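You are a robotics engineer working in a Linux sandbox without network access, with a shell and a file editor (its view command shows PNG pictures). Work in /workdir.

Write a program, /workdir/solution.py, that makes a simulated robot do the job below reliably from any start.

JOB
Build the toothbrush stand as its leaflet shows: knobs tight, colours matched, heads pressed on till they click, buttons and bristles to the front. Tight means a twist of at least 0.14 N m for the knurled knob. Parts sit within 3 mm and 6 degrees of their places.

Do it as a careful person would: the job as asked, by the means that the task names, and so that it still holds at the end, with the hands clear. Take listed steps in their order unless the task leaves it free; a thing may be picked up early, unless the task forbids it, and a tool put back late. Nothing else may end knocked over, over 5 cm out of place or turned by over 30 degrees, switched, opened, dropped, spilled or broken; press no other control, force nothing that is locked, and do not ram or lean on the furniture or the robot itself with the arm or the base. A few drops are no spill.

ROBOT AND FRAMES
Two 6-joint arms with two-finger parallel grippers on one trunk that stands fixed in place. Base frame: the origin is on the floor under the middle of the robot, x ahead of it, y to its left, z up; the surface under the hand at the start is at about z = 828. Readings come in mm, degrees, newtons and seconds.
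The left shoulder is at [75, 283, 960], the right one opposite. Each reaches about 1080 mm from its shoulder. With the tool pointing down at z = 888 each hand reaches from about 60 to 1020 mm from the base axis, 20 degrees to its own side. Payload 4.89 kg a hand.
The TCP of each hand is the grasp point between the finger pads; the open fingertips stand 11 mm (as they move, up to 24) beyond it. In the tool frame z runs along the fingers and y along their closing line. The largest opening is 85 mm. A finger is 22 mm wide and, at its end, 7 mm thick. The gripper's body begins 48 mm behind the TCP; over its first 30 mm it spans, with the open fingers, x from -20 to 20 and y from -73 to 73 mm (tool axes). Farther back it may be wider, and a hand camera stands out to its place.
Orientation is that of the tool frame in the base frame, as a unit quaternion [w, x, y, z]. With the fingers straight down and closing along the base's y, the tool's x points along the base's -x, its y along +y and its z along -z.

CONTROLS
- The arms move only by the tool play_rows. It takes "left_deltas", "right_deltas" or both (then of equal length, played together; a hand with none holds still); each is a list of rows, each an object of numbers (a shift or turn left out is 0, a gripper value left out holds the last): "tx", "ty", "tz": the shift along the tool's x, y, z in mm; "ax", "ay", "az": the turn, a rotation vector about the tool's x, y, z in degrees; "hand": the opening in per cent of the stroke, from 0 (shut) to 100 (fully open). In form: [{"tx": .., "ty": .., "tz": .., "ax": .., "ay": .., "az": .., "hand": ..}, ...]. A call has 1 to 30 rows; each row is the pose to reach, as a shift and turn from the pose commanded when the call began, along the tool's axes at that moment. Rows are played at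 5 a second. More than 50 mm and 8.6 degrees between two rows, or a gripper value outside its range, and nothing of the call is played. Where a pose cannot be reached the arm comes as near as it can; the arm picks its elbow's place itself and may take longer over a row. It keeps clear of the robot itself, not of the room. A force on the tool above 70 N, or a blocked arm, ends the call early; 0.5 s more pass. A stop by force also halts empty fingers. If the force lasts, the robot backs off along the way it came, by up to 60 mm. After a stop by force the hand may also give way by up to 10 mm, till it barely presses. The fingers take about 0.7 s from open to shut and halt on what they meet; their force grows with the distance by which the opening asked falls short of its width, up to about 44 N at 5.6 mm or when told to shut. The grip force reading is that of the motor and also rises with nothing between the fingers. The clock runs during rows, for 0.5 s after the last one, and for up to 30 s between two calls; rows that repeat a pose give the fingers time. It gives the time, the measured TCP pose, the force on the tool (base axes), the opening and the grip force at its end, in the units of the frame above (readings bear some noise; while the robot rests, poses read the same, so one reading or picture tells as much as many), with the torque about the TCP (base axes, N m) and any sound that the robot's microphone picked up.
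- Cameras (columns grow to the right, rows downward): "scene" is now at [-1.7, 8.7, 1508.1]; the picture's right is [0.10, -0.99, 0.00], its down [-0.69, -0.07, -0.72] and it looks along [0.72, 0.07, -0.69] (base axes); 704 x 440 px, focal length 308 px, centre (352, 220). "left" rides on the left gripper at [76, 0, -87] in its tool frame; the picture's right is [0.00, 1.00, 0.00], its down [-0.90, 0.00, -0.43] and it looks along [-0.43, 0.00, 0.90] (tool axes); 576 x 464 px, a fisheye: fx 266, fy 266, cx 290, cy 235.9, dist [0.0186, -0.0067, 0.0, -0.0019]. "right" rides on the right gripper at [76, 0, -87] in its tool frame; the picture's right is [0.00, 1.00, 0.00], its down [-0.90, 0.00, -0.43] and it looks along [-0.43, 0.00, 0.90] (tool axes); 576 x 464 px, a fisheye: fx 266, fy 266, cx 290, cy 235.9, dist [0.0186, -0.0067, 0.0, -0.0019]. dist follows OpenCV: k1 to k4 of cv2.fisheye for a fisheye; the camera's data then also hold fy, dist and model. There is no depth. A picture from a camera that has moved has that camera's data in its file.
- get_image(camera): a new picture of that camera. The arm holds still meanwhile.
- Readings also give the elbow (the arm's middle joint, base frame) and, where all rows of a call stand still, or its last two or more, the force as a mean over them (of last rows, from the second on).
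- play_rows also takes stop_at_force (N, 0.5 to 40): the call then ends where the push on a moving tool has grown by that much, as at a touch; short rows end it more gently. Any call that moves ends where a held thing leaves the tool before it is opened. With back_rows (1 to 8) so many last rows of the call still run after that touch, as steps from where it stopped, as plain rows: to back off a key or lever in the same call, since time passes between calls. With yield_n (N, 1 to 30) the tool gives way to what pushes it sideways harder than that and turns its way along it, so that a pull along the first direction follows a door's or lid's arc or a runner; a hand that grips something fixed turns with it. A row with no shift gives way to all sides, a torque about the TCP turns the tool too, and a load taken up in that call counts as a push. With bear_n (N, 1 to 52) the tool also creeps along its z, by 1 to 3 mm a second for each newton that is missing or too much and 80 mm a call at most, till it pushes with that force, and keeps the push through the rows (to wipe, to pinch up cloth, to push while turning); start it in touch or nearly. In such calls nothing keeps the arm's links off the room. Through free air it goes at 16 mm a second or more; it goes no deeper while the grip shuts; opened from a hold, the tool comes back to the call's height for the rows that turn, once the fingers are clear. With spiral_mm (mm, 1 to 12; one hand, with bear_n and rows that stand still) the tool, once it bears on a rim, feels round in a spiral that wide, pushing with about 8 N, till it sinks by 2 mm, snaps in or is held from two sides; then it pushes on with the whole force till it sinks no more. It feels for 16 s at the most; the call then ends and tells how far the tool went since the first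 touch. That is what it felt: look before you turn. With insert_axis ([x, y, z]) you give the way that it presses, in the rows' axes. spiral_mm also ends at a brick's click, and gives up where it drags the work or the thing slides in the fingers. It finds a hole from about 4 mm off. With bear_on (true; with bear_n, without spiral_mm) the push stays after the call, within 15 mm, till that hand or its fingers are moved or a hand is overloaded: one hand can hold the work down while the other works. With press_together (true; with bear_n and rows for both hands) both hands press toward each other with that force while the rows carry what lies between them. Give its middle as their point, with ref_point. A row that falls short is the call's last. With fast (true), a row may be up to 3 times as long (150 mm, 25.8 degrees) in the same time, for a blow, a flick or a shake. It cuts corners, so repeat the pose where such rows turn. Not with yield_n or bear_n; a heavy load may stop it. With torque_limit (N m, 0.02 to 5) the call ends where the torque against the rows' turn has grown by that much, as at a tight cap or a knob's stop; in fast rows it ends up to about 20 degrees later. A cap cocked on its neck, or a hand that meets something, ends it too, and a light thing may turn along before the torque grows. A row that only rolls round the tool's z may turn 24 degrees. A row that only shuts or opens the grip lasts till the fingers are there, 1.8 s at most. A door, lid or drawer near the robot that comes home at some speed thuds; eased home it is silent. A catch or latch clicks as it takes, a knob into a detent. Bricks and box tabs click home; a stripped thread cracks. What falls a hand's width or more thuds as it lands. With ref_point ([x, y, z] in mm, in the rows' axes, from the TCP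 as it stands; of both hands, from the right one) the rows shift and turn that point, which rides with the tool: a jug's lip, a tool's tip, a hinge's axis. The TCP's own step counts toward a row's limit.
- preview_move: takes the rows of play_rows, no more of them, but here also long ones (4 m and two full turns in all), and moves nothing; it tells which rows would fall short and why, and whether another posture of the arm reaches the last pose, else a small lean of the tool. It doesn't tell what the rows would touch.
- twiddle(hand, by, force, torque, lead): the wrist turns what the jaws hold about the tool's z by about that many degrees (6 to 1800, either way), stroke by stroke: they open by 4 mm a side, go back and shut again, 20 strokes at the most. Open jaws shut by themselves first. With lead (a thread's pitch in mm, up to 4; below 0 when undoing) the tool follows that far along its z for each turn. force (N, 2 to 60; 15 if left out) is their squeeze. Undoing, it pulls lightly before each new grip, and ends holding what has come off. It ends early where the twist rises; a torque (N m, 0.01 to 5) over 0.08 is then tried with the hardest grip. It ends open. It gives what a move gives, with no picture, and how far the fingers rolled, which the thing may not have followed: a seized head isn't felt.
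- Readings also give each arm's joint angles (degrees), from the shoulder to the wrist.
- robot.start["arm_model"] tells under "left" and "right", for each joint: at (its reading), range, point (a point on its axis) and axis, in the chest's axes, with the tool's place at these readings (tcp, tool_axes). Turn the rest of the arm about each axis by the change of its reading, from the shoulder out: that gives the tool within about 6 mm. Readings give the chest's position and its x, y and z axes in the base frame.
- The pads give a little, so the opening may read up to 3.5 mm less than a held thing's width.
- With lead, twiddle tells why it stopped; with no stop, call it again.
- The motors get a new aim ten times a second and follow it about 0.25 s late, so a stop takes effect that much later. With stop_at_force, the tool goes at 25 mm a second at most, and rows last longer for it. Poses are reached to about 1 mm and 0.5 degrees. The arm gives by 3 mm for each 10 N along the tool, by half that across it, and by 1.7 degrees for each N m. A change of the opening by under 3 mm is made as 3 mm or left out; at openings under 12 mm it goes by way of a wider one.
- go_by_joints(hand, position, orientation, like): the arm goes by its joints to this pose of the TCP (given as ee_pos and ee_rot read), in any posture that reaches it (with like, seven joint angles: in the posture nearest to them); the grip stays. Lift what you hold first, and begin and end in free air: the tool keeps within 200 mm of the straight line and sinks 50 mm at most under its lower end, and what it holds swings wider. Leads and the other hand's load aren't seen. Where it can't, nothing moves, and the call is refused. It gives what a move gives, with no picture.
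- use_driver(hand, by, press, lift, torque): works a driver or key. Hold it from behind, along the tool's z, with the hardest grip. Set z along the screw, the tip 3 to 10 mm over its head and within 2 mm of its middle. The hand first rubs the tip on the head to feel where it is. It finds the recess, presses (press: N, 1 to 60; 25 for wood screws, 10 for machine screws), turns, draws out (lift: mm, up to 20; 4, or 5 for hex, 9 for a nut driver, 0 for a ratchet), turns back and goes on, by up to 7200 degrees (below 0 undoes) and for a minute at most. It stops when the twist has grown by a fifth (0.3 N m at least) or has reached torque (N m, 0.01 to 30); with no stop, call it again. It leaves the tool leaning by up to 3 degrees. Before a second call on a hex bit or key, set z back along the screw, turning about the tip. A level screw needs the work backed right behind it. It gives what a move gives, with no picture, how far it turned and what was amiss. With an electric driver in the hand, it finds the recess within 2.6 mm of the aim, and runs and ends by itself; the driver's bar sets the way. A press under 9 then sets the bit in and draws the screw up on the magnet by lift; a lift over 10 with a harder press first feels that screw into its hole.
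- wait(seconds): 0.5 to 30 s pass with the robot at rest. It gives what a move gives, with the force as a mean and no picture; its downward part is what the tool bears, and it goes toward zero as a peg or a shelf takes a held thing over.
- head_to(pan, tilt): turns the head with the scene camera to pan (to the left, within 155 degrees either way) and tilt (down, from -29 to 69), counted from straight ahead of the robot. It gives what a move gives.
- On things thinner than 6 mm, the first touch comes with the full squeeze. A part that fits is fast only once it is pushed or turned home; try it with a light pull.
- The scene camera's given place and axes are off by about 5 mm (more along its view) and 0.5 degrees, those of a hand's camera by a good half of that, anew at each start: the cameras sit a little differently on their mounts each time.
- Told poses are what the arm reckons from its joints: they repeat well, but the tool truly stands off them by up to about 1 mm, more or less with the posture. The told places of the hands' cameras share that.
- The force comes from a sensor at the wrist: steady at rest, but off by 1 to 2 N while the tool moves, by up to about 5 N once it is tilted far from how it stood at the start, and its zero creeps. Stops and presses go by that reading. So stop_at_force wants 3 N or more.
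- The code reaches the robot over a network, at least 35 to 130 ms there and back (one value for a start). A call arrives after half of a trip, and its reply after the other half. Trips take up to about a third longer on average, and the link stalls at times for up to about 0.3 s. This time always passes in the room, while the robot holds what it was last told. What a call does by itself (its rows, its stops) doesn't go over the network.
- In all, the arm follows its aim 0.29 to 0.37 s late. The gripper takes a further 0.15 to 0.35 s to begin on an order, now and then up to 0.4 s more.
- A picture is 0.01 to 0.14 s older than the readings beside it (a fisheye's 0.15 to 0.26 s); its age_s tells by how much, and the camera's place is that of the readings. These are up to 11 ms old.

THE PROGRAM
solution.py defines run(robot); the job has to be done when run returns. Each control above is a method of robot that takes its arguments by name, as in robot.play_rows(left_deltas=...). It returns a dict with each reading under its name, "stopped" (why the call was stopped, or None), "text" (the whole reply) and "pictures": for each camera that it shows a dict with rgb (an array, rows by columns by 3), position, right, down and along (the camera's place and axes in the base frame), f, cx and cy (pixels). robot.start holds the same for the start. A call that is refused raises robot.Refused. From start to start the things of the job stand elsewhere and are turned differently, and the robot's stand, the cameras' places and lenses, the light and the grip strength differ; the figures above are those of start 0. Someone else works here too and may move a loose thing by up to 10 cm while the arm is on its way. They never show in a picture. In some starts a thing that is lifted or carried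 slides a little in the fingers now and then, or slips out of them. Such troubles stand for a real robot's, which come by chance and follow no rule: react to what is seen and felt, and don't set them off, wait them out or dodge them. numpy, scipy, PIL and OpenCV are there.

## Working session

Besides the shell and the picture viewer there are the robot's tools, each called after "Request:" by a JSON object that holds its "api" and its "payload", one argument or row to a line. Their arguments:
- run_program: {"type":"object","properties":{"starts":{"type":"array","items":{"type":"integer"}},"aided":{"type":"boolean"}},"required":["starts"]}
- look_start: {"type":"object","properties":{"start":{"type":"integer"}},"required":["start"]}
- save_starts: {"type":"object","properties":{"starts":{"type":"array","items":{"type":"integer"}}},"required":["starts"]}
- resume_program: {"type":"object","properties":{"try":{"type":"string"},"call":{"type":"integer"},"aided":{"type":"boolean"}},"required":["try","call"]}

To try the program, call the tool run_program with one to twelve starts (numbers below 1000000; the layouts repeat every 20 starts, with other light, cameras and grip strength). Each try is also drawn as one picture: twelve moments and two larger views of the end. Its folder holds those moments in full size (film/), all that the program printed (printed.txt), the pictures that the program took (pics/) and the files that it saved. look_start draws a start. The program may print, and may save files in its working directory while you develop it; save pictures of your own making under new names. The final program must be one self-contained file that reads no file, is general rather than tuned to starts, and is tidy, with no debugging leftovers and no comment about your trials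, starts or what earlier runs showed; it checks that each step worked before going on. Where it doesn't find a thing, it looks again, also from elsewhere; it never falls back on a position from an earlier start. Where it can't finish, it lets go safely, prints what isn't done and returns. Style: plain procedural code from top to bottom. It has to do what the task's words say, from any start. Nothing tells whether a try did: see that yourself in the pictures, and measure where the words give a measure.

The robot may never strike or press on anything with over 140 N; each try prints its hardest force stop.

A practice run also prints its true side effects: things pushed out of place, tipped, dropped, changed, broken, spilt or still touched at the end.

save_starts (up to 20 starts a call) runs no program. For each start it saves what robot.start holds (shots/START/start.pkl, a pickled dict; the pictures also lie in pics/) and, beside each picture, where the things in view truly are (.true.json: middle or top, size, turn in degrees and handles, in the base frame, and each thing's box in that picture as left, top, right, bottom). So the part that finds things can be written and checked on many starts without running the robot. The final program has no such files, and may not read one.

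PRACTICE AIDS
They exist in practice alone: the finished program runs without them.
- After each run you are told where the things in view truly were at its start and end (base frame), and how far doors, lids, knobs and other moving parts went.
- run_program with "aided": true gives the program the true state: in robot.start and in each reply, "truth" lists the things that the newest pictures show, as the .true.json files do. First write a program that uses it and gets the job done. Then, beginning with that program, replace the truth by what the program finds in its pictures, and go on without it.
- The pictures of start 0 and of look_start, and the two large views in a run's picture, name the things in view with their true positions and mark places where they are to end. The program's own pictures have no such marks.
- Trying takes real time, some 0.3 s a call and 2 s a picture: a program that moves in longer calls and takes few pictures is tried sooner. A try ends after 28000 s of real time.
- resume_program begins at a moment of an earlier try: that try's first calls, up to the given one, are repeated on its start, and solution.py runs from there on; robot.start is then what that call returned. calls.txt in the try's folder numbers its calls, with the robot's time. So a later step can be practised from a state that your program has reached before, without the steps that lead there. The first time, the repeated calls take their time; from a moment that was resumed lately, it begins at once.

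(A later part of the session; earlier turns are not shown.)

```bash
cd /workdir; cat src/i_handle.py
```

```text
# ---------------------------------------------------------------- taking and placing

NUDGES = [np.zeros(3)] * 2 + [radius * heading(angle + first) for radius, first in ((1.6, 0), (3.0, 30))
                              for angle in (180, 0, 60, -120, -60, 120)]
GRIP_PLAY = {  # how far a part may well sit off in the fingers: ahead, aside, up, and turned about those
    "spacer": (0.7, 0.7, 3, 0, 0, 0), "knob": (0.7, 0.7, 3, 0, 0, 0), "plate": (4, 3, 2, 0.5, 4, 2),
    "handle": (1.5, 1.5, 3, 0.5, 1.5, 0), "head": (1, 1.5, 2, 0.5, 0.5, 0), "beaker": (3, 1.5, 2, 0.5, 2, 0),
}
SEAT_PLAY = {  # the same on the stand
    "spacer": (0.7, 0.7, 1.2, 0, 0, 0), "knob": (0.5, 0.5, 4, 0, 0, 0), "plate": (4, 4, 4, 2, 2, 2),
    "handle": (0.4, 0.4, 4, 1, 1, 0), "head": (1.5, 1.5, 3, 0.3, 0.3, 0), "beaker": (3, 3, 3, 6, 6, 0),
}
SLIDES = {"spacer": 35, "handle": 60, "beaker": 25}  # how far these may slide down and still be held
SLIDE_PLAY = (0.1, 0.5, 3, 0.2, 0.3, 0)
SEATED_WITHIN = {"spacer": 40.0, "plate": 5.0, "handle": 5.0, "knob": 2.8, "head": 3.0, "beaker": 2.5}


def holds(part):
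    """Whether the fingers, told to shut, still have the part between them; a handle or head may hang by its thin end."""
    return opening_of(part["held"]) > (2.5 if part["kind"] in HOLDERS else grasp_of(part)[2] - 4.5)


def in_hand(part):
    """Notes and returns where the held part's foot now is."""
    place, axes = measured(part["held"])
    part["at"], part["axes"] = place + axes @ part["grip"][0], axes @ part["grip"][1]
    return part["at"]


def look_for_beaker(hand, beaker):
    """Looks for the beaker from higher up, where the fingers do not hide it."""
    lift(hand, 80)
    beaker["lost"] = not find_upright(look_around(hand, beaker["at"], SEARCH_LOOKS[:2]), beaker, beaker["at"], 105)
    if beaker["lost"]:
        search(beaker)


def look_again(hand, part):
    """Looks at a part from just above, and at the beaker if it is near; returns whether the way down is as planned."""
    views, before = [look(hand)], part["at"]
    if not find_upright(views, part, before, 25, (before[2] - floor_under(before),)):
        raise Trouble("the %s is not where it was" % name_of(part))
    moved = np.linalg.norm(part["at"] - before)
    if moved > 6 and part["kind"] == "head":
        part["fallen"] = True
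        raise Trouble("the %s has been moved, and may have been turned" % name_of(part))
    for beaker in parts_of("beaker", placed=False, lost=False):
        before = beaker["at"]
        if beaker is part or not upright(beaker) or np.linalg.norm(before - part["at"]) > 220:
            continue
        if not find_upright(views, beaker, before, 105) and not part.get("looked round"):
            part["looked round"] = True
            look_for_beaker(hand, beaker)
            return False
        moved = max(moved, np.linalg.norm(beaker["at"] - before))
    return moved < 6


def take(hand, part, pose, fresh):
    """Grips the part, after one more look unless it was just seen. Returns False if it has to be planned anew."""
    use(hand)
    height, before = clear_height(part, pose), part["at"]
    above = raised(pose, height)
    if not fresh and part["kind"] == "head" and pose[4] > 5:  # from straight above it would hide itself
        above = within_reach(hand, make_pose(above, pose[3]), 3)
    travel(hand, above, wide(part))
    if not fresh and not look_again(hand, part):
        return False
    pose = pose + np.r_[part["at"] - before, 0, 0]
    part.setdefault("tried", []).append(pose)
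    if abs(above[4] - pose[4]) > 1:
        glide(hand, [raised(pose, height)])
    entry = pose - np.r_[12 * tool_axes(pose)[:, 2], 0, 0] if by_web(part) else raised(pose, height - 14)
    glide(hand, [entry, pose], step=14, stop_at_force=10)
    if not -3.6 < set_opening(hand, 0) - grasp_of(part)[2] < 4:
        part.setdefault("missed", []).append(middle_of(part))
        raise Trouble("the fingers missed the %s" % name_of(part))
    offset, axes = grip_at(part, *measured(hand))
    squared = Rotation.align_vectors([axes[:, 2] * (1, 0, 1)], [axes[:, 2]])[0].as_matrix()
    part.update(held=hand, grip=(offset * (1, 0, 1), squared @ axes))  # the pads centre and square it
    return True


def lift(hand, height):
    glide(hand, [within_reach(hand, raised(pose_of(hand), height), 0)], step=15 if len(carried(hand)) else 25)


def sideways_lean(hand):
    return np.degrees(np.arcsin(measured(hand)[1][2, 1]))


def rock(hand, part, by, rise):
    """Leans the hand sideways about the foot of the part in its fingers, and raises it."""
    move = np.array([UP * rise, heading(pose_of(hand)[3]) * by]) @ measured(hand)[1]
    count, pivot = int(abs(by) / 8) + 1, part["grip"][0] + 9 * part["grip"][1][:, 2]
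    if play(hand, [make_row(*move * k / count) for k in range(1, count + 1)], ref_point=pivot.tolist())["stopped"]:
        raise Trouble("the %s hand was stopped while rocking the %s" % (hand, name_of(part)))


def rock_out(hand, part):
    """Pulls at a wedged part and rocks it from side to side, with a new grip for each stroke, till it is free."""
    for way in (1, -1) * 10:
        rise = 7.0
        rock(hand, part, 0, rise)
        for _ in range(14):
            loose, far_enough = np.linalg.norm(force_on(hand)) < 7, way * sideways_lean(hand) > 24
            if loose and rise > 24:
                return
            if far_enough and not loose:
                break
            more = np.clip(0.4 * (force_on(hand)[2] + 20), -3, 8)
            rock(hand, part, 0 if far_enough else 7 * way, more)
            rise += more
        rock(hand, part, -9 * way, -8)
        set_opening(hand, 30)
        rock(hand, part, 0, 8 - rise)
        set_opening(hand, 0)
    raise Trouble("the %s is stuck" % name_of(part))


def work_loose(part):
    """Gets a gripped part off the tray's rim, while the other hand holds the tray down."""
    hand, helper, foot = part["held"], other(part["held"]), part["at"]
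    part["fallen"] = True
    state["busy"] = [post(foot, 35, 80), post(foot + UP * 80, 100, 400)]
    try:
        pose = pressing_pose(helper, foot)
        travel(helper, raised(pose, 40), 0)
        glide(helper, [raised(pose, 8), raised(pose, -10)])
        for _ in range(5):
            shift(helper, -UP * np.clip(0.3 * (48 - force_on(helper)[2]), -8, 8))
        rock_out(hand, part)
    except Trouble:
        part["held"] = False
        set_opening(hand, 45)
        raise
    finally:
        rock(hand, part, -sideways_lean(hand), 25)
        lift(helper, 70)
        park(helper)
        state["busy"] = []


def measure_grip(view, part):
    """Measures how the part sits in the fingers, if the view shows it; a long part may have slid down in them."""
    hand, kind = part["held"], part["kind"]
    at, axes, frame = in_hand(part), part["axes"], yaw_axes(pose_of(hand)[3])
    if kind in SLIDES:
        slid = [fit_outline([view], outline_of(part), at - slide * axes[:, 2], axes, SLIDE_PLAY, (4, 2), frame)
                for slide in range(0, SLIDES[kind], 5)]
        best = max(slid, key=lambda fit: fit[3])
        if best[3] > slid[0][3] + 4:
            at = at + axes[:, 2] * (best[0][2] - at[2])
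    at, axes, share, _ = fit_outline([view], outline_of(part), at, axes, GRIP_PLAY[kind], (5, 2.5, 1.5), frame)
    if share > 0.25:
        part.update(at=at, axes=axes)
        part["grip"] = grip_at(part, *measured(hand))


def poise(part, foot, yaw, yaws):
    """Brings the held part upright, its foot to the point, turned to whichever yaw allowed is nearest."""
    hand, plate = part["held"], part["kind"] == "plate"
    if yaws is not None:
        yaw = min(tool_yaws(part["grip"], yaws), key=lambda option: abs(option - yaw), default=yaw)
    glide(hand, [pose_for(part["grip"], foot, yaw)], step=20)
    for _ in range(3):
        miss, twist = foot - in_hand(part), plate * (yaw - pose_of(hand)[3])
        if np.hypot(miss[0], miss[1]) + 1.85 * abs(twist) < (0.85 if plate else 0.65):
            break
        if plate:
            glide(hand, [pose_of(hand) + np.r_[miss, twist, 0]])
        else:
            shift(hand, miss)


def feel_down(part, level, force):
    """Lowers the held part till it touches; returns how far above the level its foot then is."""
    shift(part["held"], UP * (level - in_hand(part)[2]), stop_at_force=force)
    if not holds(part):
        raise Trouble("the %s slipped out" % name_of(part))
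    return in_hand(part)[2] - level


def hover(part, yaw):
    """Carries the held part to just above its place, finding the stand anew if need be; returns a view from there."""
    hand, kind = part["held"], part["kind"]
    for again in (False, True):
        if again:
            locate_stand(hand)
        foot, entry, _, _ = seat_target(part)
        pose = pose_for(part["grip"], foot + UP * (entry + 12), yaw)
        if by_web(part):  # the plate is held beside the discs, so as not to hide them
            pose[:3] += 20 * heading(yaw)
        elif kind == "plate":
            pose[:3] -= 70 * heading(yaw + 90) * np.sign(heading(yaw + 90)[0])
        travel(hand, pose)
        view = look(hand)
        if follow_stand([view]) or kind == "beaker":  # the beaker hides most of the stand
            break
    return view


def aim(view, part):
    """Measures the held part in the view; returns where its foot is to go."""
    measure_grip(view, part)
    foot = seat_target(part)[0]
    if part["kind"] == "head":
        handle = parts_of("handle", colour=part["colour"])[0]
        at, axes, share, _ = fit_outline([view], outline_of(handle), seat_target(handle)[0], np.eye(3),
                                         (1.5, 1.5, 0, 0.7, 0.7, 0), (5, 2.5, 1.5))
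        if share > 0.3:
            foot = at + axes[:, 2] * SEAT["head"][0]
    return foot


def insert(part, yaw):
    """Carries the held part to the stand and lowers it into its place, feeling for the way in."""
    hand, kind = part["held"], part["kind"]
    foot = aim(hover(part, yaw), part)
    _, entry, yaws, _ = seat_target(part)
    if kind == "plate":
        glide(hand, [pose_for(part["grip"], foot + UP * (entry + 12), yaw)])
    for attempt, nudge in enumerate(NUDGES):
        if attempt == 1 and kind != "plate":
            view = look(hand)
            follow_stand([view])
            foot = aim(view, part)
        poise(part, foot + UP * (entry + 3) + yaw_axes(yaw) @ nudge, yaw, yaws)
        if kind == "plate" and not plate_starts(part, foot[2] + entry):
            short = entry
        else:
            short = feel_down(part, foot[2] - 3, 4) - 3
        if 2 < short < entry - 10:  # well in, but rubbing: give way sideways and push harder
            shift(hand, 0.3 * force_on(hand) * (1, 1, 0))
            short = feel_down(part, foot[2] - 3, 9) - 3
        if short < SEATED_WITHIN[kind]:
            return
        lift(hand, entry + 4 - short)
    raise Trouble("the %s does not go into its place" % name_of(part))


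def plate_starts(part, level):
    """Lowers the plate a little way onto the rods; returns whether both have entered."""
    hand, lean = part["held"], part["grip"][1][:, 2]
    short = feel_down(part, level - 6, 3)
    measure_grip(look(hand), part)
    return short < 2.5 and np.degrees(np.linalg.norm(part["grip"][1][:, 2] - lean)) < 1.2


def let_go(part):
    """Opens the fingers and lifts them clear of the part."""
    hand = part["held"]
    in_hand(part)
    part["held"] = False
    set_opening(hand, wide(part))
    lift(hand, clear_height(part, pose_of(hand)))


def set_down(part, target, yaw):
    """Stands or lays the held part on the counter."""
    foot, _, _, lean = target
    travel(part["held"], pose_for(part["grip"], foot + UP * 22, yaw, lean))
    feel_down(part, foot[2] - 14, 4)
    let_go(part)
    part["at"][2] = foot[2]
    part["lost"] = bool(part.get("fallen"))
    if not lean:
        part["axes"] = yaw_axes(yaw_of(part))


def inspect(views, part):
    """Notes whether the views show the part on its seat (placed); it is done if it is also fast there."""
    kind = part["kind"]
    seat, square = seat_target(part)[0] - UP * TRAVEL.get(kind, 0) * part.get("fast", 0), yaw_axes(state["base"]["yaw"])
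    reaches = (12, 6, 3, 1.5) if kind == "beaker" else (6, 3, 1.5)
    at, axes, share, _ = fit_outline(views, outline_of(dict(part, axes=square)), seat, square, SEAT_PLAY[kind], reaches)
    there = np.linalg.norm((at - seat)[:2]) < 4 and abs(at[2] - seat[2]) < 5 + TRAVEL.get(kind, 0)
    least = 0.47 if kind in ("spacer", "knob") and not part.get("placed") else 0.3  # a bare rod looks a little like them
    part["placed"] = bool(share > least and there and axes[2, 2] > 0.998)
    part["done"] = part["placed"] and part.get("fast", kind in ("spacer", "plate", "beaker"))
    if part["placed"]:
        part.update(at=np.r_[at[:2], seat[2]], axes=axes)


def press_head(part):
    """Presses the head, which rests on its shaft, down till it clicks."""
    if not part.get("held"):
        hand, pose, _, _ = plan_for(part, seat_target(part))
        take(hand, part, pose, True)
    hand, state["clicked"] = part["held"], False
    for push in (TRAVEL["head"] + 8, 7, 6, 5, 5, 4, 4):
        shift(hand, -UP * push, step=6)
        if state["clicked"] or force_on(hand)[2] > 50:
            break
    shift(hand, UP * 0.5 * max(force_on(hand)[2], 0), step=8)
    part["fast"] = state["clicked"]


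def side_view(part, turn):
    """A view of a seated handle from as near as a hand can get to the side that lies so far round from the front."""
    point, way = on_base(part["along"], 85), state["base"]["yaw"] - 90 + turn
    blocks, balls = obstacles(), gripper_shape(STROKE)
    sides = sorted(itertools.product(range(-60, 61, 15), SIDE),
                   key=lambda side: abs(side[0]) + 35 * (side[1] != state["working"]))
    for (aside, hand), (rise, tilt) in itertools.product(sides, ((45, -25), (58, -15), (45, 0), (60, 15))):
        ahead = arm_azimuth(hand, point)
        camera = point + 200 * (np.cos(np.radians(rise)) * heading(way + aside) + np.sin(np.radians(rise)) * UP)
        pose = make_pose(camera, ahead + wrap(way + aside + 180 - ahead), tilt)
        pose[:3] -= tool_axes(pose) @ CAMERA
        if min(np.subtract(clearance(hand, pose, balls, blocks), (8, 14))) > 0:
            use(hand)
            travel(hand, pose, STROKE)
            break
    return look(state["working"])


def turn_handle(part):
    """Lifts a seated handle a little, turns it to the front, or else halfway, and sets it down again."""
    foot, entry, (front,), _ = seat_target(part)
    for goal in (front, front + wrap(yaw_of(part) - front) / 2):
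        plan = choose_grip(part, [(foot, entry, (goal,), 0)])
        if plan:
            hand, pose, _, yaw = plan
            take(hand, part, pose, True)
            lift(hand, 30)
            poise(part, foot + 30 * UP, yaw, (goal,))
            feel_down(part, foot[2] - 3, 4)
            let_go(part)
            return
    raise Trouble("there is no way to turn the %s" % name_of(part))


def face_front(part):
    """Checks that a handle is on its seat, and turns it till its button faces the front."""
    for _ in range(4):
        view = side_view(part, 0)
        inspect([view], part)
        if not part["placed"]:
            return
        yaw = label_yaw([view], part)
        for turn in (72, 144, -144, -72):
            if yaw is None:
                yaw = label_yaw([side_view(part, turn)], part)
        if yaw is None:
            raise Trouble("the button of the %s is not to be seen" % name_of(part))
        if abs(wrap(yaw - state["base"]["yaw"])) < 3.3:
            part["done"] = part["fast"] = True
            return
        part["axes"] = yaw_axes(yaw)
        turn_handle(part)


def roll(hand, by, **options):
    count = int(np.ceil(abs(by) / 24))
    return play(hand, [make_row((0, 0, 0), (0, 0, by * k / count)) for k in range(1, count + 1)], **options)


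def room_to_turn(knob):
    """The hand that can best turn the knob, the middle of the yaws open to it, and their span."""
    blocks, point = obstacles([knob]), on_base(knob["along"], SEAT["knob"][0] + 28)
    balls, sweeps = gripper_shape(32), {}
    for hand in state["mount"]:
        yaws = [yaw for yaw in range(-230, 231, 5)
                if min(np.subtract(clearance(hand, make_pose(point, yaw), balls, blocks), (3, 4))) > 0]
        sweeps[hand] = max(np.split(yaws, np.flatnonzero(np.diff(yaws) > 5) + 1), key=len)
    hand = max(sweeps, key=lambda hand: len(sweeps[hand]) + 20 * (hand == state["working"] and len(sweeps[hand]) > 30))
    if len(sweeps[hand]) < 16:
        raise Trouble("there is no room to turn the knob")
    return hand, (sweeps[hand][0] + sweeps[hand][-1]) / 2, min(312.0, np.ptp(sweeps[hand]) - 10)


def tighten(knob):
    """Spins the knob down its rod with long, light strokes, then twists it tight."""
    hand, middle, sweep = room_to_turn(knob)
    if knob.get("held") == hand and abs(pose_of(hand)[4]) < 3 and abs(knob["grip"][0][0]) < 3:
        knob["held"] = False
        set_opening(hand, 32)
    else:
        if knob.get("held"):
            let_go(knob)
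        use(hand)
        yaw = np.clip(0, middle - sweep / 2, middle + sweep / 2)
        travel(hand, within_reach(hand, make_pose(on_base(knob["along"], SEAT["knob"][0] + 63), yaw), 0), 32)
        follow_stand([look(hand)])
        pose = make_pose(on_base(knob["along"], SEAT["knob"][0] + 28), yaw)
        glide(hand, [raised(pose, 22), pose], step=12, stop_at_force=10)
    point, turned, stopped = on_base(knob["along"], SEAT["knob"][0] + 28), 0.0, None
    while turned + sweep < 5.3 * 360 and not stopped:
        roll(hand, pose_of(hand)[3] - middle - sweep / 2)
        glide(hand, [make_pose(point - UP * turned / 360, middle + sweep / 2)])
        if set_opening(hand, 20) < 20.4:
            knob["placed"] = False
            raise Trouble("the knob is not on its rod")
        stopped = roll(hand, sweep, torque_limit=0.1)["stopped"]
        turned += middle + sweep / 2 - pose_of(hand)[3]
        set_opening(hand, 32)
    roll(hand, pose_of(hand)[3] - middle)
    glide(hand, [make_pose(point - UP * turned / 360, middle)])
    for _ in range(3):
        knob["done"] = "torque asked" in call("twiddle", hand=hand, by=900, lead=1.0, torque=0.2)["text"]
        if knob["done"]:
            break
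    knob["at"] = on_base(knob["along"], SEAT["knob"][0] - TRAVEL["knob"])
    lift(hand, 45)
    if not knob["done"]:
        raise Trouble("the knob does not get tight")


def plan_for(part, seat):
    """How to take the part: straight to its seat if possible, else to a place from where that will be."""
    standing = upright(part) or part["kind"] == "plate"
    choices = [standing_targets(part)]
    if not standing:
        choices.append(lying_targets(part))
    elif rim_through(part) is None:
        choices.insert(0, [seat])
    for cramped, targets in itertools.product((False, True), choices):
        part["cramped"] = cramped
        plan = choose_grip(part, targets)
        if plan:
            return plan
    part.setdefault("missed", []).append(middle_of(part))
    raise Trouble("there is no way to take the %s" % name_of(part))


def advance(part, fresh):
    """Takes the part a step on: to a better place for a new grip, or to its seat, where it is made fast."""
    kind, seat = part["kind"], seat_target(part)
    if not part.get("placed"):
        hand, pose, target, yaw = plan_for(part, seat)
        if not take(hand, part, pose, fresh):
            return
        if rim_through(part) is not None:
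            work_loose(part)
        lift(hand, 35)
        if target is not seat:
            set_down(part, target, yaw)
            return
        insert(part, yaw)
        in_hand(part)
        part["placed"] = True
    if kind == "knob":
        tighten(part)
        return
    if kind == "head":
        press_head(part)
    if part.get("held"):
        let_go(part)
    if kind == "handle":
        face_front(part)
    elif kind == "beaker":
        inspect([look(state["working"])] + locate_stand(state["working"]), part)
    else:
        inspect([look(state["working"])], part)
    if not part["done"]:
        raise Trouble("the %s is not seen to be home" % name_of(part))


def recover(part):
    """Frees the hand after a mishap, and finds out where the stand is and whether the part is on it."""
    hand, kind = state["working"], part["kind"]
    call("wait", seconds=1.0)
    seat, entry, _, _ = seat_target(part)
    if part.get("held"):
        in_hand(part)
    near_seat = "at" in part and np.linalg.norm((part["at"] - seat)[:2]) < 60
    if part.get("held") and holds(part) and not part.get("placed"):
        lift(hand, max(25, near_seat * (seat[2] + entry + 12 - part["at"][2])))
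        targets = standing_targets(part) + lying_targets(part)
        _, target, yaw = best_placing(hand, part, part["grip"], targets, obstacles(), pose_of(hand)[3])
        if target is not None:
            part["fallen"] = part.get("fallen") or bool(target[3])
            set_down(part, target, yaw)
            locate_stand(hand)
            return
        feel_down(part, state["table"], 4)
    if kind == "spacer" and near_seat and np.linalg.norm((part["at"] - seat)[:2]) < 4:
        part["placed"] = part.get("placed") or part["at"][2] < seat[2] + entry - 5
    part.update(fallen=bool(part.get("fallen") or part.get("held") or near_seat), held=False, lost=True)
    set_opening(hand, max(wide(part), opening_of(hand)))
    lift(hand, 60)
    if near_seat:
        views = locate_stand(hand)
        if not (kind == "knob" and part.get("placed")):  # the fingers tell better whether a knob is still on
            inspect(views + look_around(hand, seat + UP * SIZE[kind][1] / 2, SEAT_LOOKS), part)
        part["lost"] = not part["placed"]


def install(part, along):
    """Brings a part to its place on the stand and makes it fast; tries again after a mishap."""
    part["along"], mishap, deadline = along, False, state["reply"]["time"] + 700
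    for _ in range(12):
        if state["reply"]["time"] > deadline:
            break
        try:
            if mishap:
                recover(part)
            mishap, fresh = False, part["lost"]
            if part.get("done") or (part["lost"] and not search(part)):
                return
            advance(part, fresh)
        except Exception as trouble:
            print("Mishap:", trouble)
            mishap = True
    if mishap:
        recover(part)
```

```bash
cd /workdir; grep -n -E "INSTALL|label|facing|pressed|inspect|PRINT" runs/040_start230/out.txt | cut -c1-220
```

```text
19:  83.0 INSTALL spacer -106.0 cpu 5
29: 112.5  inspect spacer True True [-0.4, -0.1, 0.0] err [-0.1, -0.6, 0.8] yaw 29.8 lean 0.0/0 z -0.3 0.71(34) v26
30: 112.5 INSTALL spacer 106.0 cpu 6
60: 187.0  inspect spacer True True [-0.4, 0.5, 0.0] err [-0.2, -1.0, 0.8] yaw -118.1 lean 0.0/0 z -0.5 0.75(36) v33
61: 187.0 INSTALL plate 0.0 cpu 9
77: 233.8  inspect plate True True [0.3, -0.4, 0.0] err [-0.1, -0.3, 0.3] yaw -0.1 lean 0.6/0 z -0.4 0.91(172) v40
78: 233.8 INSTALL knob -106.0 cpu 12
95: 361.0 INSTALL knob 106.0 cpu 13
112: 491.6 INSTALL blue handle -67.5 cpu 15
120: 530.2  inspect blue handle True False [0.0, -0.0, 0.0] err [-0.1, -0.5, 0.3] yaw 0.2 lean 0.1/0 z 0.1 0.87(66) v47
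121: 530.2  label -0.1 err [-0.2, -0.4, 0.3] yaw 0.1 lean 0.0/0 v47
122: 530.2 INSTALL pink handle -22.5 cpu 17
130: 563.3  inspect pink handle True False [0.0, -0.3, 0.0] err [0.0, -0.8, 0.3] yaw 0.3 lean 0.5/0 z -0.0 0.89(68) v50
131: 563.3  label 0.3 err [-0.3, -0.2, 0.3] yaw 0.6 lean 0.0/0 v50
132: 563.3 INSTALL green handle 22.5 cpu 19
140: 601.5  inspect green handle True False [0.0, -0.1, 0.0] err [-0.8, -0.4, 0.3] yaw 0.3 lean 0.3/0 z 0.7 0.84(64) v53
141: 601.5  label 0.6 err [-0.9, -0.0, 0.3] yaw 0.9 lean 0.0/0 v53
142: 601.5 INSTALL orange handle 67.5 cpu 21
150: 636.5  inspect orange handle True False [0.0, -0.1, 0.0] err [-0.1, -0.9, 0.3] yaw 0.2 lean 0.4/0 z 0.0 0.86(65) v56
151: 636.5  label 0.1 err [-0.5, -0.6, 0.3] yaw 0.3 lean 0.0/0 v56
152: 636.5 INSTALL blue head -67.5 cpu 22
162: 671.0  pressed [698.5, 190.4, 1036.0, -0.5, -11.0] F=[0.4, 1.5, 3.5] op=12.9
163: 674.5  inspect blue head True True [-0.9, -0.6, -13.0] err [-0.1, -0.6, 0.3] yaw -0.6 lean 0.0/1 z -13.9 0.89(51) v59
164: 674.5 INSTALL pink head -22.5 cpu 24
174: 707.5  pressed [697.3, 145.6, 1035.5, -1.3, -10.8] F=[-0.9, 1.5, 5.2] op=12.9
175: 711.5  inspect pink head True True [-0.7, -0.4, -13.0] err [0.3, -1.0, 0.3] yaw 0.2 lean 0.0/0 z -13.7 0.86(49) v62
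176: 711.5 INSTALL green head 22.5 cpu 26
186: 738.7  pressed [696.4, 102.0, 1032.2, -0.9, -0.3] F=[-0.4, 0.9, 2.7] op=13.1
187: 742.2  inspect green head True True [0.6, 0.2, -13.0] err [-0.9, -1.3, 0.3] yaw 4.1 lean 0.0/0 z -11.7 0.86(49) v65
188: 742.2 INSTALL orange head 67.5 cpu 28
198: 769.2  pressed [699.0, 55.2, 1036.6, -0.7, -0.5] F=[-0.9, 0.5, 2.7] op=12.9
199: 772.9  inspect orange head True True [-0.5, -0.3, -13.0] err [1.3, -1.0, -0.7] yaw 0.2 lean 0.0/0 z -13.0 0.75(43) v68
200: 772.9 INSTALL beaker 159.0 cpu 29
209: 811.0  inspect beaker True True [0.9, 1.1, 0.0] err [0.7, -0.4, 0.8] yaw -161.6 lean 1.1/0 z -0.1 0.77(141) v72
210: 814.7 PRINT The stand is built.
```

```bash
cd /workdir; cat t_n.py; cat src/f_find.py
```

```text
import core as C, numpy as np, pickle, cv2, sys, copy
from t_base import setup
from devlib import start
def load(d):
    D=pickle.load(open(f'runs/{d}/data.pkl','rb')); s=int(d.split('start')[1]); setup(start(s%20))
    C.state.update(mount=D['mount'],trays=D['trays'],table=D['table']); return D
def view(D,n,state=True):
    k=D['views'][n]; v={a:b for a,b in k.items() if a not in ('png','free','parts','base')}
    v['rgb']=cv2.imdecode(k['png'],1).astype(np.float32)/255
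    v['free']=np.unpackbits(k['free'])[:v['rgb'][...,0].size].reshape(v['rgb'].shape[:2]).astype(np.float32)
    if state:
        C.state['parts']=copy.deepcopy(k['parts']); C.state['base']=copy.deepcopy(k['base'])
    return v
def cur(D,n): return C.state['parts'][D['views'][n]['part']]
def show(rgb,g=0.7): return (255*np.clip(rgb,0,1)**g).astype(np.uint8)[:,:,::-1].copy()
def tile(ims,cols,out='v/a.png'):
    ims=list(ims)
    while len(ims)%cols: ims.append(ims[0]*0)
    cv2.imwrite(out,np.vstack([np.hstack(ims[i:i+cols]) for i in range(0,len(ims),cols)]))
def label(im,t): cv2.putText(im,str(t),(5,15),0,.5,(0,255,255),1); return im
def sheet(D,ns,cols=3,scale=1):
    tile([label(cv2.resize(show(view(D,n,False)['rgb']),None,fx=scale,fy=scale,interpolation=cv2.INTER_AREA),f"{n} {D['views'][n]['tag']}") for n in ns],cols)
def draw(v,outline,at,axes,reach=2,k=3,w=190,h=240):
    im=cv2.resize(show(v['rgb']),None,fx=k,fy=k,interpolation=cv2.INTER_CUBIC); P=[]
    for s in outline(v,at,axes):
        if not len(s[0]): continue
        n,o,f,sight=C.find_edges(v,s,reach)
        for p,q,ok in zip(C.project(v,s[0]),C.project(v,s[0]+n*o[:,None]),f):
            cv2.circle(im,tuple(((p+.5)*k).astype(int)),1,(0,0,255),-1); P.append((p+.5)*k)
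            if ok: cv2.circle(im,tuple(((q+.5)*k).astype(int)),1,(0,255,255),-1)
    c=np.clip((np.min(P,0)+np.max(P,0))/2,(w,h),np.array(im.shape[1::-1])-(w,h)).astype(int); return im[c[1]-h:c[1]+h,c[0]-w:c[0]+w].copy()
def tr(v,part):
    c=[t for t in (v['truth'] or []) if part['kind'] in t['name'] and part.get('colour','') in t['name'] and 'tray' not in t['name']]
    if not c: return None
    mid=part['at']+part['axes'][:,2]*C.SIZE[part['kind']][1]/2
    return min(c,key=lambda t:np.linalg.norm(t['centre']-mid))
def named(v,n): return [t for t in (v['truth'] or []) if n in t['name']]
if __name__=='__main__':
    D=load(sys.argv[1]); sheet(D,[int(a) for a in sys.argv[2:]])


# ---------------------------------------------------------------- finding the parts

def blend(views, grid, name):
    """How well the named colour fits at the grid's points, averaged over the views that see them."""
    total, seen = 0.03, 0.1
    for view in views:
        free = sample(view, grid, "free")
        total, seen = total + sample(view, grid, name) * free, seen + free
    return smooth(total / seen, 1)


def floor_grid(centre, spread, cell):
    grid = level_grid(centre, spread, spread, cell)
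    grid[..., 2] = floor_under(grid)
    return grid


def peaks(grid, score, apart, least):
    """The best few places on a grid, some way apart."""
    score, found = score.copy(), []
    while len(found) < 6 and score.max() > least:
        found.append((grid.reshape(-1, 3)[score.argmax()].copy(), score.max()))
        score[np.linalg.norm((grid - found[-1][0])[..., :2], axis=2) < apart] = -1
    return found


def spot_tray(views, near, colour):
    """A tray of the given colour."""
    grid = level_grid(np.r_[near[:2], state["table"] + TRAY_RIM - 4], 270, 300, 3.0)
    inside = blend(views, grid, colour)
    outside = 1 - inside
    rim = [(sign * TRAY_HALF[0], across, sign, 0) for sign in (-1, 1) for across in (-80, -50, -20, 10, 30)]
    rim += [(along, -TRAY_HALF[1], 0, -1) for along in range(-105, 106, 30)]
    probes = [(layer, along + out * x, across + out * y)
              for along, across, x, y in rim for layer, out in ((inside, -7), (outside, 6))]
    at, yaw, score = match(grid, probes, range(-120, -59, 2))
    return {"at": np.r_[at[:2], state["table"]], "yaw": yaw} if score > 0.7 else None


def bare_reach(views, point, way, least):
    """How far from a point the counter, followed from some way off, stays bare in a direction."""
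    grid = level_grid(np.array([least + 54.0, 0, 0]), 54, 70, 2.0)
    bare = blend(views, point + grid @ yaw_axes(way).T, "wood").mean(1)
    return grid[np.argmax(np.r_[bare[:-1] < 0.7, True]), 0, 0] - 3


def spot_plate(views, near, spread):
    """Where the plate may be if it lies level, its foot as high as the given point."""
    grid = level_grid(near + UP * SIZE["plate"][1], spread + 130, spread + 130, 2.5)
    wood = blend(views, grid, "bamboo")
    bare = 1 - wood
    probes = [(wood, along, across) for along in (-115, -92, -45, 0, 45, 92, 115) for across in (-19, 19)]
    probes += [(bare, along, across) for along in (-92, -30, 30, 92) for across in (-31, 31)]
    probes += [(bare, along, across) for along in (-127, 127) + DISCS for across in (-4, 4)]
    at, yaw, score = match(grid, probes, range(-180, 0, 3))
    return [(at - UP * SIZE["plate"][1], yaw_axes(yaw))] if score > 0.6 else []


def body_likeness(views, part, feet, axis):
    """How well a handle, head or beaker with its foot at each of the points fits the views."""
    profile = np.array(PROFILE[part["kind"]])
    colour = part.get("colour", "teal")
    heights = {"handle": (35, 55, 108, 122), "head": (4, 14, 26), "beaker": (8, 42, 78)}[part["kind"]]
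    total, seen = 0.0, 0.3
    for view in views:
        for height in heights:
            centres = feet + height * axis
            aside = unit(np.cross(axis, centres - view["place"]))
            inner, outer = 0.5 * np.interp(height, *profile.T) * aside, (SIZE[part["kind"]][0] + 5) * aside
            fit = sum(sample(view, centres + side * inner, colour) - 0.7 * sample(view, centres + side * outer, colour)
                      for side in (-1, 1)) / 2
            free = sample(view, centres, "free")
            total, seen = total + fit * free, seen + free
    return smooth(total / seen, 1)


def top_likeness(views, kind, feet):
    """How well the top of a spacer, knob or beaker with its foot at each of the points fits the views.

    A steel top is brighter than the tray, and less colourful than the counter.
    """
    cell = feet[1, 0, 0] - feet[0, 0, 0]
    inner, outer = {"spacer": (3.9, 7.8), "knob": (-1, 9.7), "beaker": (23.5, 28.0)}[kind]
    radii = np.linalg.norm(level_grid(np.zeros(3), round(outer + 3), round(outer + 3), cell), axis=2)
    pattern = (np.clip(outer - radii + 0.5, 0, 1) * np.clip(radii - inner + 0.5, 0, 1)).astype(np.float32)
    pattern -= pattern.mean()
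    tops, total, seen = feet + UP * SIZE[kind][1], 0.01, 0.04
    for view in views:
        free, rgb = sample(view, tops, "free"), sample(view, tops)
        if kind == "beaker":
            marks = [rgb[..., 1] * sample(view, tops, "teal")]
        else:
            marks = [rgb.min(2), np.clip(0.6 - 1.2 * np.ptp(rgb, axis=2), 0, 1) ** 2]
        total, seen = total + np.sqrt(np.clip(marks, 0, 0.75)) * free, seen + free
    scores = []
    for layer in total / seen:
        picture = np.pad(layer.astype(np.float32), len(pattern) // 2, mode="edge")
        contrast = cv2.matchTemplate(picture, pattern, cv2.TM_CCORR) / (pattern ** 2).sum()
        scores.append(cv2.matchTemplate(picture, pattern, cv2.TM_CCOEFF_NORMED) * np.clip(contrast / 0.12, 0, 1))
    return np.where(floor_under(feet) == state["table"] + TRAY_FLOOR, scores[0], np.max(scores, 0))


def ruled_out(part, at, axes):
    """Whether the part, put there, would be inside something else or where it was twice sought in vain.

    The light tray and the things at the back of the counter are too easily taken for steel parts.
    """
    points = at + np.outer((0.5, 0.75), axes[:, 2]) * SIZE[part["kind"]][1]
    if part["kind"] in ("spacer", "knob") and (distances(points, tray_block("right")[None]).min() < 12
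                                               or points[0, 0] > state["edge"] + BARE_DEPTH):
        return True
    return (distances(points, obstacles([part])).min() < -2
            or sum(np.linalg.norm(points[0] - miss) < 8 for miss in part.get("missed", ())) > 1)


def spot_upright(views, part, near, spread, perches):
    """Where the part may stand, on the floor or at any of the given heights above it; the likeliest place first."""
    kind, found = part["kind"], []
    slim = kind in ("handle", "head")
    for perch in perches:
        feet = floor_grid(near, spread + SIZE[kind][0] + 4, 2.0 if slim else 1.0) + UP * perch
        likeness = body_likeness(views, part, feet, UP) if slim else top_likeness(views, kind, feet)
        found += peaks(feet, likeness, SIZE[kind][0] + 5, 0.25 if kind in PROFILE else 0.4)
    axes = yaw_axes(yaw_of(part) if "axes" in part else -90.0)
    return [(foot, axes) for foot, _ in sorted(found, key=lambda peak: -peak[1])]


def find_upright(views, part, near, spread, perches=(0,)):
    """Looks for the part standing near a point; notes where it is and returns whether it was found."""
    kind, lost, fallen = part["kind"], part.get("lost"), part.get("fallen")
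    steel, plate = kind in ("spacer", "knob"), kind == "plate"
    guesses = spot_plate(views, near, spread) if plate else spot_upright(views, part, near, spread, perches)
    if lost and "at" in part and (upright(part) or plate):
        guesses.append((part["at"].copy(), part["axes"]))
    play = (8, 8, 5, 0.3, 0.3, 5) if plate else (8, 8, 4 * (len(perches) > 1), 0, 0, 0)
    if fallen and kind == "beaker":
        play = (8, 8, 4, 6, 6, 0)
    elif fallen and plate and len(views) > 1:  # it may lean either way, and a guess be off by a hole
        leans = Rotation.from_euler("xy", ((0, 0), (-32, 0), (32, 0), (0, -15), (0, 15)), degrees=True).as_matrix()
        guesses = [(at + axes @ lean @ (along, 0, 0), axes @ lean)
                   for at, axes in guesses for lean in leans for along in (0, -45, 45)]
        play = (8, 8, 15, 8, 8, 5)
    fits = [fit_outline(views, outline_of(dict(part, axes=axes)), at, axes, play, (3, 1.5) if steel else (8, 4, 2))
            for at, axes in guesses]
    least = ({"spacer": 0.6, "knob": 0.52, "head": 0.52} if lost else {"handle": 0.3}).get(kind, 0.4)
    fits = [fit for fit in fits if fit[2] > least and not ruled_out(part, *fit[:2])]
    if fits:
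        if lost or "at" in part:
            fits.sort(key=lambda fit: 0.01 * (not plate) * np.linalg.norm(fit[0] - part.get("at", fit[0])) - fit[2])
        at, axes, _, _ = fits[0]
        if not plate and at[2] < floor_under(at) + 3:
            at[2] = floor_under(at)
        part.update(at=at, axes=axes)
    return bool(fits)


def find_standing(views, part, near, spread):
    """Looks for the part near a point, where it may also have come to rest on a rim or on the stand."""
    if part["kind"] == "plate":
        return any(find_upright(views, part, np.r_[near[:2], state["table"] + height], spread) for height in (12, 50, 88))
    return find_upright(views, part, near, spread, (0, 7, 14))


def streak_likeness(layers, kind, direction):
    """How well the streaky shine of a spacer or knob that lies that way fits each view's layers at each point."""
    length, half = SIZE[kind][1], {"spacer": 5.0, "knob": 7.5}[kind]
    offsets = level_grid(np.zeros(3), length // 2 + 14, length // 2 + 14, 1.0) @ yaw_axes(direction)
    along, across = np.abs(offsets[..., 0]), np.abs(offsets[..., 1])
    zones = [(along < length / 2 - 1) & (across < half) & (side * offsets[..., 1] >= 0) & (end * offsets[..., 0] >= 0)
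             for side in (-1, 1) for end in (-1, 1)]
    zones.append((np.abs(along - length / 2 - 9) < 4) & (across < half))
    zones.append((along < length / 2) & (np.abs(across - half - 9) < 2))
    c, s, _ = heading(direction)
    total, seen = 0.0, 0.3
    for slope_x, slope_y, grey, free in layers:
        crosswise, lengthwise = np.minimum(np.abs([slope_y * c - slope_x * s, slope_x * c + slope_y * s]) / 0.12, 1)
        total, seen = total + (crosswise - 1.5 * lengthwise) * grey * free, seen + free
    means = [cv2.filter2D((total / seen).astype(np.float32), -1, (zone / zone.sum()).astype(np.float32)) for zone in zones]
    return np.min(means[:4], 0) - np.maximum(np.max(means[4:], 0), 0)


def spot_lying(views, part, near, spread):
    """Where the part may lie on its side: its middle and the way its axis points."""
    kind = part["kind"]
    radius, length = SIZE[kind]
    grid = floor_grid(near, spread + length / 2, 2.0 if kind in PROFILE else 1.0) + UP * radius
    if kind not in PROFILE:
        layers = []
        for view in views:
            slopes = np.gradient(smooth(np.sqrt(np.clip(sample(view, grid).mean(2), 0, 1)), 0.6))
            layers.append((*slopes, sample(view, grid, "grey"), sample(view, grid, "free")))
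        directions = np.arange(0, 180, 6 if kind == "spacer" else 10)
        scores = np.array([streak_likeness(layers, kind, direction) for direction in directions])
        ways = directions[scores.argmax(0)].ravel()
        return [(at, ways[np.linalg.norm(grid - at, axis=2).argmin()], score)
                for at, score in peaks(grid, scores.max(0), length, 0.13)]
    heights, radii = np.array(PROFILE[kind]).T
    inside = blend(views, grid, part.get("colour", "teal"))
    outside = 1 - inside
    probes = [(outside, height - length / 2, across) for height in (-7, heights[-1] + 12) for across in (-3, 0, 3)]
    for height in np.linspace(4, heights[-1] - 4, 7):
        for side in (-1, 1):
            radius = np.interp(height, heights, radii)
            probes.append((inside, height - length / 2, side * 0.5 * radius))
            probes.append((outside, height - length / 2, side * (radius + 5)))
    found = []
    for _ in range(3):
        at, direction, score = match(grid, probes, range(0, 360, 6))
        if score < 0.68:
            break
        found.append((at, direction, score))
        inside[np.linalg.norm((grid - at)[..., :2], axis=2) < length / 2] = 0
    return found


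def find_lying(views, part, near, spread):
    """Looks for the part lying near a point; notes where it is and returns whether it was found."""
    kind = part["kind"]
    length, found = SIZE[kind][1], []
    guesses = spot_lying(views, part, near, spread) if kind != "plate" else []
    if kind in PROFILE and "at" in part and not upright(part):
        guesses.insert(0, (middle_of(part), bearing(part["axes"][:, 2]), 1.0))
    for middle, direction, _ in guesses:
        axes = lying_axes(direction)
        fits = [(middle - axes[:, 2] * length / 2, axes, 1.0, 0)]
        if kind in PROFILE:
            other_end = fits[0][0] + axes[:, 2] * (PROFILE[kind][-1][0] + 2), lying_axes(direction + 180)
            fits = [fit_outline(views, outline_of(dict(part, axes=axes)), *guess, (8, 8, 6, 10, 10, 10), (8, 5, 3, 1.5))
                    for guess in (fits[0][:2], other_end)]
        found.append(max(fits, key=lambda fit: fit[3]))
    found = [fit for fit in found if fit[2] > 0.45 and not ruled_out(part, *fit[:2])]
    if found:
        at, axes, _, _ = max(found, key=lambda fit: fit[2])
        part.update(at=at, axes=axes)
    return bool(found)


def end_darkness(views, part, height):
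    """How dark the middle of one end of a part looks, from 0 to 1; middling if no view shows that end."""
    outward = part["axes"][:, 2] * (1 if height else -1)
    centre = part["at"] + height * part["axes"][:, 2]
    points = circle(centre, 0.15 * SIZE[part["kind"]][0], 8, part["axes"])[0][None]
    around = circle(centre, 0.65 * SIZE[part["kind"]][0], 16, part["axes"])[0][None]
    if part["kind"] == "beaker":
        around = circle(middle_of(part), SIZE["beaker"][0], 16, part["axes"])[0][None]
    shares = [sample(view, points).mean() / (np.median(sample(view, around).mean(2)) + 0.02) for view in views
              if unit(view["place"] - centre) @ outward > 0.3 and sample(view, points, "free").min() > 0.5]
    return 1 - min(np.median(shares), 1) if shares else 0.3


def bristle_yaw(views, part):
    """The yaw of an upright head, from its blue bristles or, if glare bleaches them, from the shape of its brush."""
    ways = np.array([heading(angle) for angle in range(0, 360, 2)])
    grid = part["at"] + np.array([60, 61.5, 63])[:, None, None] * UP + 10 * ways
    total, seen = 0.0, 0.2
    for view in views:
        weight = sample(view, grid, "free") * np.clip(4 * (unit(view["place"] - grid) * ways).sum(2) - 0.6, 0, 1)
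        total, seen = total + (sample(view, grid, "bristle") * weight).sum(0), seen + weight.sum(0)
    share = total / seen
    score = np.mean([np.roll(share, step) for step in range(-9, 10)], 0) - np.mean(
        [np.roll(share, side * step) for step in range(14, 24) for side in (-1, 1)], 0)
    if score.max() < 0.15:
        fits = [fit_outline(views, brush_outline, part["at"], yaw_axes(yaw), (1, 1, 1, 0, 0, 12), (2, 1.2))
                for yaw in range(0, 360, 15)]
        return bearing(max(fits, key=lambda fit: fit[3])[1][:, 0])
    steps = score.argmax() + np.arange(-15, 16)
    weights = np.maximum(share[steps % 180] - 0.25 * score.max(), 0)
    return wrap(2 * (weights @ steps) / weights.sum() + 90)


def label_yaw(views, part):
    """The yaw of an upright handle; None if the views do not show its button and label."""
    def outline(*seen):
        return [limbs(*seen, PROFILE["handle"], 66) + (part["colour"], None)] + label_outline(*seen)

    best, most = None, 20
    for view, turn in itertools.product(views, range(-45, 46, 15)):
        sight = unit(view["place"] - middle_of(part))
        if sight[2] < 0.92:
            at, axes, _, _ = fit_outline([view], outline, part["at"], yaw_axes(bearing(sight) + 90 + turn),
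                                         (1.5, 1.5, 1.5, 0.5, 0.5, 15), (2.5, 2, 1.2))
            count = fit_outline([view], label_outline, at, axes, np.zeros(6), (1.2,))[3]
            if count > most and -axes[:, 1] @ heading(bearing(sight)) > 0.6:
                best, most = bearing(axes[:, 0]), count
    return best
```

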